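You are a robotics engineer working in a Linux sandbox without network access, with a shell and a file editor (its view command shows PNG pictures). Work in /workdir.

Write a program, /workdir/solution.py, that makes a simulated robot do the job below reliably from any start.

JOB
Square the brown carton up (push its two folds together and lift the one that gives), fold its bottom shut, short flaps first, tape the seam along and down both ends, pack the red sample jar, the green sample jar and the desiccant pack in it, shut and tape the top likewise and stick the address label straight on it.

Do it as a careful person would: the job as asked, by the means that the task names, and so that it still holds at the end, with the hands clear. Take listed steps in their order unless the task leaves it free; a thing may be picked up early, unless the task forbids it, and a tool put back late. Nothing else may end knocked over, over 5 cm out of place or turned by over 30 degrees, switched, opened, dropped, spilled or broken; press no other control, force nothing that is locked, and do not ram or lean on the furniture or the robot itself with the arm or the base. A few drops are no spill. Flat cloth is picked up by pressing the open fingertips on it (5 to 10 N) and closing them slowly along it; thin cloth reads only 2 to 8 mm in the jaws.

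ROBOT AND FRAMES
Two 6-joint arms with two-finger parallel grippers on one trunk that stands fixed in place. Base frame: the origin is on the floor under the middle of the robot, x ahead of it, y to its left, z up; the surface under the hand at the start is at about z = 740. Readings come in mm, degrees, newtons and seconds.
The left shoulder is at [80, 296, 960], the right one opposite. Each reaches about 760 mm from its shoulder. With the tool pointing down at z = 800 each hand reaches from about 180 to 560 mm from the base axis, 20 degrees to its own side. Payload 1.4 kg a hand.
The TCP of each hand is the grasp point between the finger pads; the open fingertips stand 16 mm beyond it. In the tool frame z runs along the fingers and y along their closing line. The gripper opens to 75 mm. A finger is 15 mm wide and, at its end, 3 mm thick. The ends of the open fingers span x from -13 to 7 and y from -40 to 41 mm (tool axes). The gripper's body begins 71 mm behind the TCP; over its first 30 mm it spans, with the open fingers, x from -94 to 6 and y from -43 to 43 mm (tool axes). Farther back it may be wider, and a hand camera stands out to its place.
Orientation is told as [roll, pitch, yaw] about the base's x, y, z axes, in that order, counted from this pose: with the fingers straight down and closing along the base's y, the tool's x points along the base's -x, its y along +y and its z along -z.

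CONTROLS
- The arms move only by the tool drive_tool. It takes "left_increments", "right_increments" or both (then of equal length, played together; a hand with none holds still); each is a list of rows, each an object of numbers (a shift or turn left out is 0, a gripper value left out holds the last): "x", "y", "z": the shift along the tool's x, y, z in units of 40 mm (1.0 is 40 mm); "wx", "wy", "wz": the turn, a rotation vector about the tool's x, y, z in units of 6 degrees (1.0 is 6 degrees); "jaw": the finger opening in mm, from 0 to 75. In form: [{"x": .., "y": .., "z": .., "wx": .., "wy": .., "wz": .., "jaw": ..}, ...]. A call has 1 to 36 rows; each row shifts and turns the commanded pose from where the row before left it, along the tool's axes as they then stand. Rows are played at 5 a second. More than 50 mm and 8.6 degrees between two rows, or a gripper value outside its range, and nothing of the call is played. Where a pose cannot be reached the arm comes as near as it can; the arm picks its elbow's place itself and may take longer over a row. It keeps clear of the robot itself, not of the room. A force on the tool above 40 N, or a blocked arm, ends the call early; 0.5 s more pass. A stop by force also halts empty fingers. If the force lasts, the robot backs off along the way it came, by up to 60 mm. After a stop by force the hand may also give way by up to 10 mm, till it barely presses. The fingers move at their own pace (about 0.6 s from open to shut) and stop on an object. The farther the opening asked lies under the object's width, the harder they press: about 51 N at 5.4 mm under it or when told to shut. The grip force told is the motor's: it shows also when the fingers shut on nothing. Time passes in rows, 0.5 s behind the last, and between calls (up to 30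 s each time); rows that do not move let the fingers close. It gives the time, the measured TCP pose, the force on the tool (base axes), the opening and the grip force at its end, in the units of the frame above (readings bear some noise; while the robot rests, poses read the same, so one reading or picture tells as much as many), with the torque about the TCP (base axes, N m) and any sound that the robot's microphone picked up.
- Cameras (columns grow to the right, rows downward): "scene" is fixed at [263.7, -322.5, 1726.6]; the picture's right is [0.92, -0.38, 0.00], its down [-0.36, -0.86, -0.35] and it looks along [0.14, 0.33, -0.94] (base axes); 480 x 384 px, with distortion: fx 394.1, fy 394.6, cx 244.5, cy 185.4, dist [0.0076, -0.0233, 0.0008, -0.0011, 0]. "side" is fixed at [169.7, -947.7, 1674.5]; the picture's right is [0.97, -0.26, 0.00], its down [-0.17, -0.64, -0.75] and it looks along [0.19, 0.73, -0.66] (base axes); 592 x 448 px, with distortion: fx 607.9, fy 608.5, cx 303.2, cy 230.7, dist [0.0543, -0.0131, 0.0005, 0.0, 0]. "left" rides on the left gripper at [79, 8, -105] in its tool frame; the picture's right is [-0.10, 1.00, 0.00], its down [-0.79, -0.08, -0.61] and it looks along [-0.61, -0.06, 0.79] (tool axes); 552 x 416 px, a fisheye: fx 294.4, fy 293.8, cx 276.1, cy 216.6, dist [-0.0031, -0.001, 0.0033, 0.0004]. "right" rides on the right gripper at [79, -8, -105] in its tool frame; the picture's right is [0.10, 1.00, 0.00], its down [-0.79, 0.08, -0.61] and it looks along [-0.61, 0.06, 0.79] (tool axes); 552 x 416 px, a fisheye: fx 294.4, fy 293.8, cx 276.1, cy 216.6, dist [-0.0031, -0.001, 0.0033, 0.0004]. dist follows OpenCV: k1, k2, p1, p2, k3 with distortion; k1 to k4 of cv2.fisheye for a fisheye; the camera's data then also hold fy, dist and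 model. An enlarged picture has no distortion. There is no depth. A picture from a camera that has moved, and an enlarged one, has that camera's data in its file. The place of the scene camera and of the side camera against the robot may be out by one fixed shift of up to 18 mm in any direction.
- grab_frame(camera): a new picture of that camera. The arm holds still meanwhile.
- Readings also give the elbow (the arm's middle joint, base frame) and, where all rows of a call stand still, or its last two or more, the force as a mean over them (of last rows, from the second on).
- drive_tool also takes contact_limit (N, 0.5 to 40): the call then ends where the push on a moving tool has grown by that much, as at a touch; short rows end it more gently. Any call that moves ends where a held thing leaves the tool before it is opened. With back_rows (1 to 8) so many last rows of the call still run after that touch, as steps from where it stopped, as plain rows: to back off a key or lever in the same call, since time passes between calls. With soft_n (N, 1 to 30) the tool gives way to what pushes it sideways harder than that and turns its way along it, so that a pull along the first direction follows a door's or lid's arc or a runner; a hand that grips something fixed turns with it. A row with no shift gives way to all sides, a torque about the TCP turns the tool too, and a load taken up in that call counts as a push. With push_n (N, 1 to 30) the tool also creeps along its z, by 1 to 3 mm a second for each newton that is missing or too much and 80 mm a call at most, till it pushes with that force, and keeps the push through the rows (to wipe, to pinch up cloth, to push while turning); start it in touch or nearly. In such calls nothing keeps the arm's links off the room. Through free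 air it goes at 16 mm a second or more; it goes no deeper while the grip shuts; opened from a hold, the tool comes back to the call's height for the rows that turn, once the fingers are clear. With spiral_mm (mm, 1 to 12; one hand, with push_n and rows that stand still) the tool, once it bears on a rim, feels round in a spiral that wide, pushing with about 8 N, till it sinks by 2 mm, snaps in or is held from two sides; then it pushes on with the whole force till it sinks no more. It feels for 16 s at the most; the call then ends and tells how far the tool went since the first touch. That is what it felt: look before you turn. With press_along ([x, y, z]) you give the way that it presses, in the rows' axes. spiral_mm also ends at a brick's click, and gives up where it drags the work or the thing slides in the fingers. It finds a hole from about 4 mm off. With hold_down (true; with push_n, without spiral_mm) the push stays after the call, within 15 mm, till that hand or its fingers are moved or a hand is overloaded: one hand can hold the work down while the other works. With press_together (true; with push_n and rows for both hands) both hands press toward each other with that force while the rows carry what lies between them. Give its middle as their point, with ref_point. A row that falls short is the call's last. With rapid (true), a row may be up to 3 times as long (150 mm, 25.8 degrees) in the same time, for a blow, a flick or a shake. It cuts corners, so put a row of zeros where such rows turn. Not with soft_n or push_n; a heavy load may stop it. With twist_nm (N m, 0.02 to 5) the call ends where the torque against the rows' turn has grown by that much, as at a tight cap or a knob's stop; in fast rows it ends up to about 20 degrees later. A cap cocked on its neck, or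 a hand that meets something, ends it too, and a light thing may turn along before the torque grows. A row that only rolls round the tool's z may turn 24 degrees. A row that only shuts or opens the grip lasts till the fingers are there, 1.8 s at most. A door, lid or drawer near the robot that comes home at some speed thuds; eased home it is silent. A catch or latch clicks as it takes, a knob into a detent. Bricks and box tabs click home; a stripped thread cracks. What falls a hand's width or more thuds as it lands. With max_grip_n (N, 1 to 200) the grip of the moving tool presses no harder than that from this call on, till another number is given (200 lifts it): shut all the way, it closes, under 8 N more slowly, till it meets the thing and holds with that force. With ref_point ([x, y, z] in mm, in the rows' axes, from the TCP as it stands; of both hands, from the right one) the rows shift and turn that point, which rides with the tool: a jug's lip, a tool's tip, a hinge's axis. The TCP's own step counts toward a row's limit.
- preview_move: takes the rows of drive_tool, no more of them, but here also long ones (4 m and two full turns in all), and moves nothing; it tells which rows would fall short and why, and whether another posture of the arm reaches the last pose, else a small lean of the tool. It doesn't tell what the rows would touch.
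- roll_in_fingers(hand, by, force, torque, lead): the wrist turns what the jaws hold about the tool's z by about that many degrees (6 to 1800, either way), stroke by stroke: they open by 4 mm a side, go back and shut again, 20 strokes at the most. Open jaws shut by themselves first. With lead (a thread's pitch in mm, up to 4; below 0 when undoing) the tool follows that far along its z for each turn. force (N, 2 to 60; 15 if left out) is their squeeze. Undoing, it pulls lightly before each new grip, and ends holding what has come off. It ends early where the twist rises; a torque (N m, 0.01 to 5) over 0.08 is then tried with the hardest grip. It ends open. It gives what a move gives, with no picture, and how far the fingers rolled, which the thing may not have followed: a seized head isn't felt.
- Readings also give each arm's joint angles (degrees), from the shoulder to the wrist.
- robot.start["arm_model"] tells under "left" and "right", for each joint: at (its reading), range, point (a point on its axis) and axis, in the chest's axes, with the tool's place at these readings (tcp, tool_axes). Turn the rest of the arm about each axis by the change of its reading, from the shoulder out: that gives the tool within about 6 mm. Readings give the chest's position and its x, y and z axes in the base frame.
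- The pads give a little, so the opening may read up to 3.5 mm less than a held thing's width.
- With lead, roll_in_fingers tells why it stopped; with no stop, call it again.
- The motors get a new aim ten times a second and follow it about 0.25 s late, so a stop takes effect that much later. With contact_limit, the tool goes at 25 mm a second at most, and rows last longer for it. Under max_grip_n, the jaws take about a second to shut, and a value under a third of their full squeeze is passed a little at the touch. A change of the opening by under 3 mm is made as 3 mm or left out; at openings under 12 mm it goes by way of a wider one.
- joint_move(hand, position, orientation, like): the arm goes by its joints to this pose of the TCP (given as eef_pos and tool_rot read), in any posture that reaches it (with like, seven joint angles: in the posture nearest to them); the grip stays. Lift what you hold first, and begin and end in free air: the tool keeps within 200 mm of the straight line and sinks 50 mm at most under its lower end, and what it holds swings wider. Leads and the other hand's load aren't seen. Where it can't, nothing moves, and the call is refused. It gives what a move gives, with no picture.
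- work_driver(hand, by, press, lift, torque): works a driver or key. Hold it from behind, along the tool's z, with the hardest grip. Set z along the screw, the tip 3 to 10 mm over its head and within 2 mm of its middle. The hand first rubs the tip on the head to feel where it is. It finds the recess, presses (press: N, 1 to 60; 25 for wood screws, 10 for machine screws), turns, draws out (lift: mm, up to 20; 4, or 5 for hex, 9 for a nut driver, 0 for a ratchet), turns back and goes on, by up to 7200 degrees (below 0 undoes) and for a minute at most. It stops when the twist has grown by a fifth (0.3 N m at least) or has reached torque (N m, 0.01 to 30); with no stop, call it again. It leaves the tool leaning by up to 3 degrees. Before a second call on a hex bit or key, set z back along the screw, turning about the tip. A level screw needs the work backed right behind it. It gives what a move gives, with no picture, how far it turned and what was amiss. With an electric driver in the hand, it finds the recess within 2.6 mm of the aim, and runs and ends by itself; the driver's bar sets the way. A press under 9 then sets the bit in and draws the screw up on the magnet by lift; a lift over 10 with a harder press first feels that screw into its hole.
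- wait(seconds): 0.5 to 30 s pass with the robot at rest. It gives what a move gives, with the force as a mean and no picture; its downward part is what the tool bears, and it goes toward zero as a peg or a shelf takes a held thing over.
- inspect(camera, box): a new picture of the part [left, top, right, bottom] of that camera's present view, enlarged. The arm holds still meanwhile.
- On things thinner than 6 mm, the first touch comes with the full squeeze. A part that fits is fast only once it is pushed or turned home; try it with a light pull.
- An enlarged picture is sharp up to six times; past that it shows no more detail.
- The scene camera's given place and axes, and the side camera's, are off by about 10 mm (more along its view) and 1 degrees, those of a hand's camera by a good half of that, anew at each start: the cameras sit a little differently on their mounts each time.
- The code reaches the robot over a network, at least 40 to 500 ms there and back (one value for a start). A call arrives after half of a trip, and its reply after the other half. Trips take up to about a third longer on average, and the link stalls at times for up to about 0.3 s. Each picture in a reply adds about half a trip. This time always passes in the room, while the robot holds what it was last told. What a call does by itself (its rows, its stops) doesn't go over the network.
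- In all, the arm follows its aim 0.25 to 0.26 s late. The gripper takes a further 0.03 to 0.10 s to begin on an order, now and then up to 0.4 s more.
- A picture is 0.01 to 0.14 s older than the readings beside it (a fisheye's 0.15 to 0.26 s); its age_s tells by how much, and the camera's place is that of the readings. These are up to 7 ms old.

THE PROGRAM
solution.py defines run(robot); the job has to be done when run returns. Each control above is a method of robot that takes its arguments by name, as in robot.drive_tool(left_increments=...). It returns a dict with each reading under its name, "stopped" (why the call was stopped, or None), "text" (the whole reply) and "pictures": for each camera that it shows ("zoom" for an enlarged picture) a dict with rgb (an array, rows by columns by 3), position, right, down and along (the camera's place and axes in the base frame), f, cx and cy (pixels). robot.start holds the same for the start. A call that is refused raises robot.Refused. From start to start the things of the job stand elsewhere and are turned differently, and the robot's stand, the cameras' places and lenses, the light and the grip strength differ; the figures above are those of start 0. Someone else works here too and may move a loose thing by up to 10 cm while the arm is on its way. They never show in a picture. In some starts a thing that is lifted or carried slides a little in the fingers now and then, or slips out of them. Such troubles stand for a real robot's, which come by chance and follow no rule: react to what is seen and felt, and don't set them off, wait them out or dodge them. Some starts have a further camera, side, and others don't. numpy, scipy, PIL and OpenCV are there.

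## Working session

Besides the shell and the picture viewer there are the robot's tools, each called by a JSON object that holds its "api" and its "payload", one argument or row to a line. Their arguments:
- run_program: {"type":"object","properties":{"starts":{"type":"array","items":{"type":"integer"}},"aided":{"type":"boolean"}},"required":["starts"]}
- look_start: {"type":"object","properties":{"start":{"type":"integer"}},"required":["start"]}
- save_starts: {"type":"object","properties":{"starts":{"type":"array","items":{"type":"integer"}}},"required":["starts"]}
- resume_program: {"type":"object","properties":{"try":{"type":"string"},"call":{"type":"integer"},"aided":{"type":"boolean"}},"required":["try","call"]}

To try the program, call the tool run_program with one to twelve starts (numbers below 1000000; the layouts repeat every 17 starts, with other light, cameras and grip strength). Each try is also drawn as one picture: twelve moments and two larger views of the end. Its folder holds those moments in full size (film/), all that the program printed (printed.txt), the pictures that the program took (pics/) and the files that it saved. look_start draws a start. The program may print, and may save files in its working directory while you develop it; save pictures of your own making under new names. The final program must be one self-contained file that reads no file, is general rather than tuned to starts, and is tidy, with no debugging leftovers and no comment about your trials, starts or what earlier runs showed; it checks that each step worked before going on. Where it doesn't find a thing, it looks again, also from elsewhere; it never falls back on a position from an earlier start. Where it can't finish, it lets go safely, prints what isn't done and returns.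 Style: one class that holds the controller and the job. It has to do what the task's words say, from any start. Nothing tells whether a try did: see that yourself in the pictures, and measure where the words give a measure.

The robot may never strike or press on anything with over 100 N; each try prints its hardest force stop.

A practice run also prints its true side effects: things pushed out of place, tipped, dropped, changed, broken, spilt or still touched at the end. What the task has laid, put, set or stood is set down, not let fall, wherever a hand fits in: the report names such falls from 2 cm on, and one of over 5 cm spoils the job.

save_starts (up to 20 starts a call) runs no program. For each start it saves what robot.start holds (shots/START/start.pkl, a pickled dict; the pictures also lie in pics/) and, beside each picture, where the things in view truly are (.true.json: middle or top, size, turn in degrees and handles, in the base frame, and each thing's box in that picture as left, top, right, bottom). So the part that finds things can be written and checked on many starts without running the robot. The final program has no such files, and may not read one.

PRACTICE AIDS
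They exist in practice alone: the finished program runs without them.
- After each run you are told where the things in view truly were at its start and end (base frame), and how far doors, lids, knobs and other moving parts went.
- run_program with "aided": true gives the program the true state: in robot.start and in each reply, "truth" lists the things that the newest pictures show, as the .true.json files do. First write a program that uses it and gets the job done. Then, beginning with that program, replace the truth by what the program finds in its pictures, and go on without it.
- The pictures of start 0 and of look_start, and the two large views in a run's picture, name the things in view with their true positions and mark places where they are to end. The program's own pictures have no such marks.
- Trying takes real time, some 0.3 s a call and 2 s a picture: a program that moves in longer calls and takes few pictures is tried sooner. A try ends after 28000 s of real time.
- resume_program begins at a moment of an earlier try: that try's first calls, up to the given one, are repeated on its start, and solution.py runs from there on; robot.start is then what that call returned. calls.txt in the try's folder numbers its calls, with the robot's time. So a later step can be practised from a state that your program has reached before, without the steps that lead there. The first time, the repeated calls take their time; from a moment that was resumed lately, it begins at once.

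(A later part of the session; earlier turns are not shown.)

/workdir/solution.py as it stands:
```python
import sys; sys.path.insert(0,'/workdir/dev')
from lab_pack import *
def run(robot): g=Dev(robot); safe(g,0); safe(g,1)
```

```bash
cd /workdir; ls; wc -l src/*.py; cat dev/stub.sh dev/build.sh
```

```text
dev
pics
runs
shots
solution.py
src
start0
   277 src/a_head.py
   289 src/b_arm.py
   446 src/c_see.py
   235 src/d_erect.py
   349 src/e_close.py
   173 src/f_fill.py
    78 src/g_label.py
    95 src/h_job.py
     5 src/z_tail.py
  1947 total
#!/bin/bash
# stub.sh RUN MARK ['python statements before go']
cat > /workdir/solution.py <<X
import sys; sys.path.insert(0,'/workdir/dev')
from hz import *
def run(robot):
    g=Dev(robot)
    $( [ "$1" != - ] && echo "g.resume('$1','$2')" )
    $3
    g.go()
X
cd /workdir; bash dev/build.sh
#!/bin/bash
cd /workdir; cat src/[a-z]_*.py > dev/packer.py
```

```bash
cd /workdir; cat src/a_head.py src/b_arm.py
```

```text
"""Erect, pack, tape and label a carton with two soft-jointed arms.

Lengths are in mm, angles in degrees, forces in N, all in the base frame.  A waypoint is
(position, axes, wrench): where the tool is to stand and what it is to exert there.  The joints
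are springs, so a wrench is made by commanding them past the waypoint.  A set of boxes is
(centres, axes, half sizes).
"""
import warnings
from collections import Counter
from contextlib import suppress
from functools import partial
from itertools import combinations, product

import cv2
import numpy as np
from scipy.ndimage import map_coordinates
from scipy.sparse.csgraph import dijkstra
from scipy.spatial.distance import cdist
from scipy.spatial.transform import Rotation

LEFT, RIGHT = HANDS = ('left', 'right')
LYING, INVERTED, ON_END, UPRIGHT = 'lying', 'inverted', 'on end', 'upright'
HINGE = {INVERTED: 181.5, ON_END: 150, UPRIGHT: 104.4}
GOODS = 'red', 'green', 'pack'
TAPING, ROLLING = -35, -40
SLOTS = {'red': (TAPING, 72, 45), 'green': (TAPING, 15, 10), 'pack': (90, 62, 30)}
OTHER = {LEFT: RIGHT, RIGHT: LEFT}
SIDE = {LEFT: 1, RIGHT: -1}
SHOULDER = {hand: np.array([60, 300. * SIDE[hand], 960]) for hand in HANDS}
JOINT_LOW = np.array([-148., -88, 2, -88, 2, -118])
JOINT_HIGH = np.array([173., 118, 175, 88, 178, 118])
STIFFNESS = np.array([80., 80, 80, 10, 10, 10])
FLEX = .085
SAG = np.array([0, 2.5, -1, 5.5, 1.5, 0]) / 1000
DOWN = np.diag([-1., 1, -1])
EX, EY, EZ = np.eye(3)
TIP, OUTER = np.array([-3., 0, 16]), np.array([-3., -37.5, 16])
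PARKED = {LEFT: np.array([-25., -4, 106, 66, 34, -79]), RIGHT: np.array([-33., -39, 104, 70, 36, 61])}
LOOKOUT = np.array([-32., 42, 49, 71, 32, -101])
BALL = 42
STAND = (np.array([(35., 0, 660), (-55, 0, 1000), (-55, 0, 1600)]), np.array([np.eye(3)] * 3),
         np.array([(125., 450, 200), (35, 35, 400), (130, 170, 250)]))
TABLE = 740.
CARD = 3.4
LENS = np.array([79., 0, -105])
CORNERS = np.array(list(product((-1, 1), repeat=3)))


def require(condition, otherwise):
    if not condition:
        raise RuntimeError(otherwise)


def vec(*values):
    return np.array(values, float)


def cs(angle):
    return np.cos(np.radians(angle)), np.sin(np.radians(angle))


def rx(angle):
    c, s = cs(angle)
    return np.array([[1, 0, 0], [0, c, -s], [0, s, c]])


def ry(angle):
    c, s = cs(angle)
    return np.array([[c, 0, s], [0, 1, 0], [-s, 0, c]])


def rz(angle):
    c, s = cs(angle)
    return np.array([[c, -s, 0], [s, c, 0], [0, 0, 1]])


def turned(rotvec):
    return Rotation.from_rotvec(np.radians(rotvec)).as_matrix()


def rotvec(axes):
    return np.degrees(Rotation.from_matrix(axes).as_rotvec())


def norm(v):
    return np.linalg.norm(v, axis=-1)


def wrap(angle, period=360):
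    return (angle + period / 2) % period - period / 2


def aim(heading, pitch, roll=0):
    """Tool axes that point along a heading, pitched up from straight down."""
    return rz(heading) @ ry(-pitch) @ DOWN @ rz(roll)


def way(point, axes, force=(0, 0, 0), at=TIP, torque=(0, 0, 0)):
    """Waypoint that puts the tool's point `at` on `point` and exerts `force` there."""
    arm = axes @ at
    return point - arm, axes, np.r_[force, np.cross(arm / 1000, force) + torque]


def spot(place, point):
    """A point given in the frame of a place (x, y, heading) on the table."""
    return vec(*place[:2], TABLE) + np.asarray(point) @ rz(place[2]).T


def moved(place, x, y, turn=0):
    return vec(*spot(place, (x, y, 0))[:2], place[2] + turn)


def local(place, point, axes, force=(0, 0, 0), at=TIP, torque=(0, 0, 0)):
    """A waypoint given in the frame of a place."""
    turn = rz(place[2])
    return way(spot(place, point), turn @ axes, turn @ force, at, turn @ torque)


def shifted(waypoint, shift):
    return (waypoint[0] + shift, *waypoint[1:])


def both(*moments):
    """Each hand's path from a series of moments, which give each hand a waypoint."""
    return {hand: [moment[hand] for moment in moments] for hand in moments[0]}


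def box(centre, heading, half):
    return vec(centre), rz(heading)[None], vec(half)


def joined(sets):
    return tuple(map(np.concatenate, zip(*sets)))


def corners(boxes):
    return boxes[0][:, None] + (CORNERS * boxes[2][:, None]) @ boxes[1].transpose(0, 2, 1)


def drum(x, y, radius, low, high):
    return np.array([(x + radius * cs(a)[0], y + radius * cs(a)[1], z) for a in range(0, 360, 12) for z in (low, high)])


def forward(hand, q):
    """Tool position and axes, and the joints' places and axes."""
    g = -SIDE[hand]
    base = rz(g * q[0])
    shoulder = SHOULDER[hand] + base[:, 0] * 20
    elbow = shoulder + base @ ry(q[1]) @ (0, 0, 264)
    wrist = elbow + base @ ry(q[1] + q[2]) @ (-60, 0, 245)
    bent = base @ ry(q[1] + q[2] + q[3])
    neck = wrist + bent[:, 2] * 74
    axes = bent @ rx(g * (q[4] - 90)) @ rz(g * q[5])
    places = np.array([SHOULDER[hand], shoulder, elbow, wrist, neck, neck])
    pins = np.array([g * EZ, base[:, 1], base[:, 1], base[:, 1], g * bent[:, 0], g * axes[:, 2]])
    return neck + axes @ (44, 0, 166.3), axes, places, pins


def inverse(hand, position, axes):
    """Joint angles for a tool pose, and how many mm of reach are left."""
    g = -SIDE[hand]
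    neck = position - axes @ (44, 0, 166.3) - SHOULDER[hand]
    heading = np.degrees(np.arctan2(neck[1], neck[0]))
    local = rz(-heading) @ axes
    pitch = (np.degrees(np.arctan2(local[0, 2], local[2, 2])) + 60) % 360 - 60
    sway = -np.degrees(np.arcsin(np.clip(local[1, 2], -1, 1)))
    rest = (ry(pitch) @ rx(sway)).T @ local
    out, up = np.hypot(*neck[:2]) - 20 - 74 * cs(pitch)[1], neck[2] - 74 * cs(pitch)[0]
    span, fore = np.hypot(out, up), np.hypot(245, 60)
    bend = np.arccos(np.clip((span ** 2 - 264 ** 2 - fore ** 2) / (2 * 264 * fore), -1, 1))
    lift = np.degrees(np.arctan2(out, up) - np.arctan2(fore * np.sin(bend), 264 + fore * np.cos(bend)))
    elbow = np.degrees(bend + np.arctan2(60, 245))
    roll = np.degrees(np.arctan2(rest[1, 0], rest[0, 0]))
    return vec(g * heading, lift, elbow, pitch - lift - elbow, 90 + g * sway, g * roll), 264 + fore - span


def yielding(hand, q, wrench=np.zeros(6)):
    """Degrees by which the links sag under the hand's weight, and by which the joints give under a wrench."""
    position, axes, places, pins = forward(hand, q)
    levers = np.cross(pins, position - places)
    sag = -SAG * (levers - np.cross(pins, axes @ (36, 0, 100)))[:, 2]
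    return sag, np.degrees((levers @ wrench[:3] / 1000 + pins @ wrench[3:]) / STIFFNESS) * (1 + FLEX)


def panels(centre, axes, shear, flaps):
    """The carton's twelve boards.  Its x runs along the seam and its z along the tube;
    flaps[end][wall] counts the walls at -y, +x, +y, -x, and end 1 is at +z."""
    slant = vec(-cs(shear)[0], cs(shear)[1], 0) * 80
    corners = [-115 * EX - slant, 115 * EX - slant, 115 * EX + slant, -115 * EX + slant]
    boards = []
    for k in range(4):
        a, b = corners[k], corners[(k + 1) % 4]
        length, middle, rise = norm(b - a), (a + b) / 2, (50.5, 47)[k % 2]
        along = (b - a) / length
        out = vec(along[1], -along[0], 0)
        boards.append((middle + out * CARD / 2, np.c_[along, out, EZ], (length / 2, CARD / 2, rise)))
        for end, z in enumerate((-EZ, EZ)):
            c, s = cs(flaps[end][k])
            free, face = z * c - out * s, out * c + z * s
            boards.append((middle + z * rise + free * 40 + face * CARD / 2, np.c_[along, face, free],
                           (length / 2 - 3, CARD / 2, 40)))
    centres, frames, halves = map(np.array, zip(*boards))
    return centre + centres @ axes.T, axes @ frames, halves


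def distance(points, boxes):
    """Signed distance from each point to the nearest box."""
    over = abs((points[None] - boxes[0][:, None]) @ boxes[1]) - boxes[2][:, None]
    return (norm(np.maximum(over, 0)) + np.minimum(over.max(2), 0)).min(0)


def off_line(points, a, b):
    """Least distance of the points from a line segment."""
    share = np.clip((points - a) @ (b - a) / ((b - a) @ (b - a)), 0, 1)
    return norm(points - a - share[:, None] * (b - a)).min()


def cast(boxes, eye, rays):
    """How many ray lengths from the eye each ray meets its first box, and which."""
    origin = np.einsum('bi,bij->bj', eye - boxes[0], boxes[1])[:, None]
    local = rays @ boxes[1] + 1e-12
    a, b = (-boxes[2][:, None] - origin) / local, (boxes[2][:, None] - origin) / local
    enter, leave = np.minimum(a, b).max(2), np.maximum(a, b).min(2)
    hits = np.where((enter <= leave) & (enter > 0), enter, np.inf)
    return hits.min(0), hits.argmin(0)


def project(camera, points):
    local = (points - camera['position']) @ camera['axes']
    k = camera.get('dist', np.zeros(5))
    if camera.get('model') == 'fisheye':
        radius = np.maximum(norm(local[..., :2]), 1e-9)
        t = np.arctan2(radius, local[..., 2])
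        flat = local[..., :2] * (t * np.polyval([*k[::-1], 1], t * t) / radius)[..., None]
    else:
        flat = np.clip(local[..., :2] / np.maximum(local[..., 2:], 1), -1.5, 1.5)
        x, y = flat[..., 0], flat[..., 1]
        r2 = x * x + y * y
        skew = np.stack([2 * k[2] * x * y + k[3] * (r2 + 2 * x * x), k[2] * (r2 + 2 * y * y) + 2 * k[3] * x * y], -1)
        flat = flat * np.polyval([k[4], k[1], k[0], 1], r2)[..., None] + skew
    return flat * (camera['f'], camera.get('fy', camera['f'])) + (camera['cx'], camera['cy'])


def sample(image, pixels):
    return map_coordinates(image, [pixels[..., 1], pixels[..., 0]], order=1, cval=np.nan)


def ramp(value, low, high):
    return np.clip((value - low) / (high - low), 0, 1)


def climb(score, x, steps, rounds=5):
    """Pattern search for the highest score."""
    x = vec(*x)
    best = score(x)
    for level in range(rounds):
        for _ in range(8):
            before = best
            for step in np.diag(steps) / 2 ** level:
                for trial in (x + step, x - step):
                    value = score(trial)
                    if value > best:
                        x, best = trial, value
                        break
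            if best == before:
                break
    return x, best


ROLLER, BALANCE = vec(235.5, -32.5, 0), vec(115, 10, 0)
FORWARD = [(np.zeros(3), ry(-pitch) @ DOWN) for pitch in (25, 40, 48)]
REVERSED = 35 * EX, rz(180) @ ry(22) @ DOWN
GUN = np.r_[drum(128, 26.5, 54, -29, 29), drum(235.5, -32.5, 12, -29, 29)[::5],
            [(x, y, z) for x, y in ((-60, 0), (100, -30), (160, -40), (200, -45), (225, -5)) for z in (-20, 20)]]
ROLL = [(hue, drum(128, 26.5, radius, z, z)) for hue, radius, z in (('orange', 53, 53), ('dark', 37, 54), ('blue', 35.2, 54.5))]
SOLIDS = {'red': [('red', drum(0, 0, 25, 0, 40))], 'green': [('green', drum(0, 0, 25, 0, 40))],
          'gun': [('blue', CORNERS * (62, 11, 14) + (3, -2, 29)), *ROLL]}
class Packer:
    """The arm controller, the vision and the job."""

    def __init__(self, robot):
        self.robot = robot
        self.reading = robot.start
        self.given = {name: {k: v for k, v in picture.items() if k != 'rgb'} | {'size': picture['rgb'].shape[1::-1]}
                      for name, picture in robot.start['pictures'].items()}
        self.offset = {hand: np.zeros(6) for hand in HANDS}
        self.base = {hand: (SHOULDER[hand], np.eye(3)) for hand in HANDS}
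        self.mount = {name: np.zeros(6) for name in (*HANDS, 'scene')}
        self.jaw = {hand: robot.start[hand + '_grip_width'] for hand in HANDS}
        self.load = {hand: np.zeros((0, 3)) for hand in HANDS}
        self.things = {'anything': box((500, 0, TABLE), 0, (400, 700, 80)),
                       'wall': box((400, 700, 1000), 0, (600, 130, 600))}
        self.place, self.held, self.fallen, self.grasp, self.gun_home = {}, None, False, None, None
        self.stance, self.carton, self.rival = LYING, None, None
        self.near_edge, self.stations, self.slack = None, {}, None
        self.strength, self.packed, self.stroked, self.taped, self.labelled = 25, [], False, set(), None
        self.tries = Counter()
        self.cameras, self.clouds = [], {}
        self.random = np.random.default_rng(0)
        self.command, self.target = {}, {}
        self.resync()

    # ---- readings and motion

    def joints(self, hand):
        return np.delete(vec(*self.reading[hand + '_joint angles']), 2)

    def pose(self, hand, q=None):
        """Where the tool truly stands at these joint readings, or now."""
        if q is None:
            q = self.joints(hand) + FLEX * (self.joints(hand) - self.command[hand])
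        q = q + self.offset[hand]
        position, axes = forward(hand, q + yielding(hand, q)[0])[:2]
        origin, tilt = self.base[hand]
        return origin + tilt @ (position - SHOULDER[hand]), tilt @ axes

    def point(self, hand, at=TIP):
        position, axes = self.pose(hand)
        return position + axes @ at

    def width(self, hand):
        return self.reading[hand + '_grip_width']

    def miss(self, hand):
        """How far the fingertips are from their waypoint."""
        return norm(self.point(hand) - self.target[hand][0] - self.target[hand][1] @ TIP)

    def resync(self, hands=HANDS):
        """After a stop the commanded pose is the measured one."""
        for hand in hands:
            self.command[hand] = self.joints(hand)
            self.target[hand] = (*self.pose(hand), np.zeros(6))

    def solve(self, hand, waypoint):
        """Joint command for a waypoint, and its margin to the arm's limits."""
        position, axes, wrench = waypoint
        origin, tilt = self.base[hand]
        q, spare = inverse(hand, SHOULDER[hand] + (position - origin) @ tilt, tilt.T @ axes)
        sag, give = yielding(hand, q, wrench)
        q = q - sag - self.offset[hand]
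        both = np.array([q, q + give])
        return q + give, min((both - JOINT_LOW).min(), (JOINT_HIGH - both).min(), both[:, 2].min() - 20, spare)

    def drive(self, **arguments):
        self.reading = self.robot.drive_tool(**arguments)
        halted = [hand for hand in HANDS if self.reading['stopped'] or hand + ' hand out of reach' in self.reading['text']]
        if halted:
            self.resync(halted)
            raise RuntimeError(self.reading['stopped'] or 'a move fell short')

    def play(self, paths, jaw=None):
        """Play equally long lists of joint commands."""
        jaw = jaw if isinstance(jaw, dict) else dict.fromkeys(paths, jaw)
        for first in range(0, len(next(iter(paths.values()))), 36):
            arguments = {}
            for hand, path in paths.items():
                poses = [forward(hand, q)[:2] for q in (self.command[hand], *path[first:first + 36])]
                rows = [dict(zip(('x', 'y', 'z', 'wx', 'wy', 'wz'),
                                 np.r_[(b[0] - a[0]) @ a[1] / 40, rotvec(a[1].T @ b[1]) / 6].tolist()))
                        for a, b in zip(poses, poses[1:])]
                if jaw.get(hand) is not None:
                    self.jaw[hand] = rows[0]['jaw'] = float(jaw[hand])
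                arguments[hand + '_increments'] = rows
                self.command[hand] = path[first:first + 36][-1]
            self.drive(**arguments)

    @staticmethod
    def rows_between(hand, q0, q1, step, turn):
        a, b = forward(hand, q0), forward(hand, q1)
        return max(norm(b[0] - a[0]) / step, norm(rotvec(a[1].T @ b[1])) / turn)

    def move(self, paths, step=15, turn=6, hold=0, jaw=None):
        """Take the hands together through their waypoints along straight lines."""
        paths = {hand: path if isinstance(path, list) else [path] for hand, path in paths.items()}
        commands = {hand: [] for hand in paths}
        for leg in zip(*paths.values()):
            ends = {hand: (self.target[hand], end) for hand, end in zip(paths, leg)}
            count = 1 + int(max(max(norm(b[0] - a[0]) / step, norm(rotvec(a[1].T @ b[1])) / turn,
                                    self.rows_between(hand, self.solve(hand, a)[0], self.solve(hand, b)[0], 2 * step, 6))
                                for hand, (a, b) in ends.items()))
            for hand, (a, b) in ends.items():
                swing = rotvec(a[1].T @ b[1])
                for f in np.arange(1, count + 1) / count:
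                    q, margin = self.solve(hand, (a[0] + (b[0] - a[0]) * f, a[1] @ turned(swing * f),
                                                  a[2] + (b[2] - a[2]) * f))
                    if margin < 0:
                        self.resync_targets()
                        raise RuntimeError(f'the {hand} hand cannot reach {b[0].round()}')
                    commands[hand].append(q)
                self.target[hand] = b
        self.play({hand: path + path[-1:] * hold for hand, path in commands.items()}, jaw)

    def resync_targets(self):
        for hand in HANDS:
            self.target[hand] = (*self.pose(hand, self.command[hand]), np.zeros(6))

    def nudge(self, hand, shift, **options):
        """Move by a shift, and stop pushing."""
        self.move({hand: (self.target[hand][0] + shift, self.target[hand][1], np.zeros(6))}, **options)

    def grip(self, hand, opening, **options):
        self.jaw[hand] = opening
        self.drive(**{hand + '_increments': [{'jaw': float(opening)}] * 2}, **options)

    def release(self, hand, opening):
        self.load[hand], self.held = np.zeros((0, 3)), None
        self.grip(hand, opening, max_grip_n=200)

    def pinch_card(self, hand):
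        self.grip(hand, 0)
        require(1.5 < self.width(hand) < 8, 'the flap is not in the fingers')

    # ---- clearance and routes

    def cloud(self, opening):
        """Points on the hand's surface, in the tool frame."""
        opening = 5 * round(opening / 5)
        if opening not in self.clouds:
            points = []
            for z in (16, 6, -6, -18, -32, -45, -58):
                heel = np.interp(-z, [-16, 8, 27, 38, 45], [-8, -33, -57, -79, -100])
                half = opening / 2 + np.interp(-z, [-16, 4, 25, 60], [3, 7, 25, 25])
                points += [(x, y, z) for x in np.linspace(heel, 2, 2 + int(-heel / 22))
                           for y in {half, -half, opening / 2, -opening / 2}]
            points += [(x, y, z) for x in np.linspace(-94, 6, 6) for y in np.linspace(-48, 48, 5) for z in (-71, -101)]
            points += [(33 * cs(a)[0] - 44, 33 * cs(a)[1], z) for z in (-120, -145, -170) for a in range(0, 360, 45)]
            points += [(x, y, z) for x in (65, 95) for y in (-22, 22) for z in (-95, -125)]
            points += [(79 - 100 * f, 0, -115 - 20 * f) for f in np.linspace(0, 1, 6)]
            self.clouds[opening] = np.array(points)
        return self.clouds[opening]

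    def body(self, hand, waypoint=None, q=None, opening=None):
        """Points on the hand, on its load and along the arm, and the hand's clearance to its own arm."""
        if q is None:
            q = self.joints(hand) if waypoint is None else self.solve(hand, (*waypoint[:2], np.zeros(6)))[0]
        position, axes = self.pose(hand, q)
        places = forward(hand, q + self.offset[hand])[2]
        cloud, load = (position + points @ axes.T
                       for points in (self.cloud(self.jaw[hand] if opening is None else opening), self.load[hand]))
        arm = [places[k] + (places[k + 1] - places[k]) * i / n for k, n in ((1, 5), (2, 6), (3, 2)) for i in range(n)]
        points = np.r_[cloud, load]
        own = min(off_line(points, places[0] - 100 * EZ, places[0]) - 65, off_line(points, *places[1:3]) - 45)
        return cloud, load, np.array([*arm, places[4]]), own

    @staticmethod
    def apart(a, b):
        """Clearance between two bodies, less the margins that the robot itself insists on."""
        parts = product(zip(a, (7, -5, 66)), zip(b, (7, -5, 66)))
        return min(cdist(u, v).min(initial=np.inf) - r - s for (u, r), (v, s) in parts)

    @staticmethod
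    def gaps(body, things):
        """Clearance of a body to the table, to the robot itself and to each thing."""
        points, radii = np.r_[body[:3]], np.repeat([0, 0, BALL], [len(part) for part in body[:3]])
        gaps = [(distance(points, thing) - radii).min() for thing in (STAND, *things)]
        return vec((points[:, 2] - radii).min() - TABLE, min(body[3], gaps[0]), *gaps[1:])

    def route(self, hand, goal, margin):
        """Joint waypoints of a free path, or None; near its ends it may be as tight as they are."""
        other = joined(self.body(OTHER[hand], q=q)[:3] for q in (None, self.command[OTHER[hand]]))
        start, weight = self.command[hand], vec(8, 8, 6, 4, 3, 2)

        def length(a, b):
            return norm((b - a) * weight)

        def gaps(q):
            body = self.body(hand, q=q)
            return np.r_[self.gaps(body, self.things.values()), self.apart(body, other)]

        def free(q):
            lengths = length(q, vec(start, goal))
            if lengths.min() > 25 and ((q < JOINT_LOW + 2).any() or (q > JOINT_HIGH - 2).any() or q[2] < 20):
                return False
            return (gaps(q) >= np.minimum(margin, (ends - 3 + .1 * lengths[:, None]).min(0))).all()

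        def clear(a, b):
            count = int(length(a, b) / 20) + 1
            return all(free(a + (b - a) * (i + 1) / count) for i in self.random.permutation(count))

        def shortened(path):
            skip = next(k for k in range(len(path) - 1, 0, -1) if k == 1 or clear(path[0], path[k]))
            return [path[0], path[-1]] if skip == len(path) - 1 else [path[0], *shortened(path[skip:])]

        ends = np.array([gaps(start), gaps(goal)])
        if clear(start, goal):
            return [start, goal]
        trees, found = ([[start]], [[goal]]), []
        for k in range(1200):
            spread = self.random.uniform(15, 75 + k / 6) / weight
            lure = start + (goal - start) * self.random.random() + self.random.normal(size=6) * spread
            branch = min(trees[k % 2], key=lambda path: length(path[-1], lure))
            q = branch[-1] + (lure - branch[-1]) * min(1, self.random.uniform(40, 400) / length(branch[-1], lure))
            if free(q) and clear(branch[-1], q):
                trees[k % 2].append([*branch, q])
                other_end = min(trees[1 - k % 2], key=lambda path: length(path[-1], q))
                if clear(q, other_end[-1]):
                    found.append(shortened([*branch, q, *other_end[::-1]][::1 - k % 2 * 2]))
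            if len(found) > 5 or found and k > 150:
                return min(found, key=lambda path: sum(map(length, path, path[1:])))

    def transit(self, hand, waypoint, jaw=None, step=40):
        """Go through free air to a waypoint."""
        goal, margin = self.solve(hand, waypoint)
        if margin < 0:
            raise RuntimeError(f'the {hand} hand cannot reach {waypoint[0].round()}')
        if jaw is not None:
            self.jaw[hand] = max(jaw, self.jaw[hand])
        path, commands = self.route(hand, goal, 25) or self.route(hand, goal, 14) or self.route(hand, goal, 6), []
        require(path, f'no free way for the {hand} hand')
        for a, b in zip(path, path[1:]):
            probe = np.linspace(a, b, 13)
            count = 1 + int(12 * max(self.rows_between(hand, u, v, step, 8) for u, v in zip(probe, probe[1:])))
            commands += [*np.linspace(a, b, count + 1)[1:], b]
        self.target[hand] = waypoint
        self.play({hand: commands}, jaw)

    def room(self, paths, without=('carton',), opening=None, enough=-np.inf, beside=()):
        """The least reach margin, in degrees, or half clearance along the hands' waypoints."""
        least = min(self.solve(hand, waypoint)[1] for hand, path in paths.items() for waypoint in path)
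        things = [*beside, *(boxes for name, boxes in self.things.items() if name not in without)]
        idle = [self.body(hand, q=PARKED[hand], opening=75) for hand in HANDS if hand not in paths]
        for moment in zip(*paths.values()):
            if least < enough:
                break
            bodies = [self.body(hand, waypoint, opening=opening) for hand, waypoint in zip(paths, moment)]
            for body in bodies:
                gaps = self.gaps(body, things)
                least = min(least, gaps[1:].min() / 2, gaps[0] + 18)
            least = min(least, self.apart(*bodies, *idle) / 2 - 15 * len(idle))
        return least

    def best(self, options, plan, good=8, least=0, **settings):
        """The first of the options whose plan has room enough, else the one with the most, else None."""
        best = None
        for option in options:
            room = self.room(plan(option), enough=least, **settings)
            if room > least:
                best, least = option, room
            if least >= good:
                break
        return best

    def choose(self, options, plan, **settings):
        option = self.best(options, plan, **settings)
        require(option is not None, 'no posture fits')
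        return option

    def park(self, *hands):
        """Take the hands aside, to where their cameras watch the carton."""
        for hand in hands or sorted(HANDS, key=lambda hand: -self.point(hand)[2]):
            if norm(self.command[hand] - PARKED[hand]) > 1:
                self.transit(hand, (*self.pose(hand, PARKED[hand]), np.zeros(6)))

    def approach(self, waypoints, jaw):
        """Bring the hands up to the carton, and make sure that it is still in its place."""
        for hand, waypoint in waypoints.items():
            self.transit(hand, waypoint, jaw[hand] if isinstance(jaw, dict) else jaw)
        self.glance(*waypoints)

    def anchor(self, hand):
        """Make the robot's own commanded pose equal to ours."""
        position, axes = forward(hand, self.command[hand])[:2]
        angles = Rotation.from_matrix(axes @ DOWN).as_euler('xyz', degrees=True)
        self.reading = self.robot.joint_move(hand=hand, position=position.tolist(), orientation=angles.tolist(),
                                             like=np.insert(self.command[hand], 2, 0).tolist())
```

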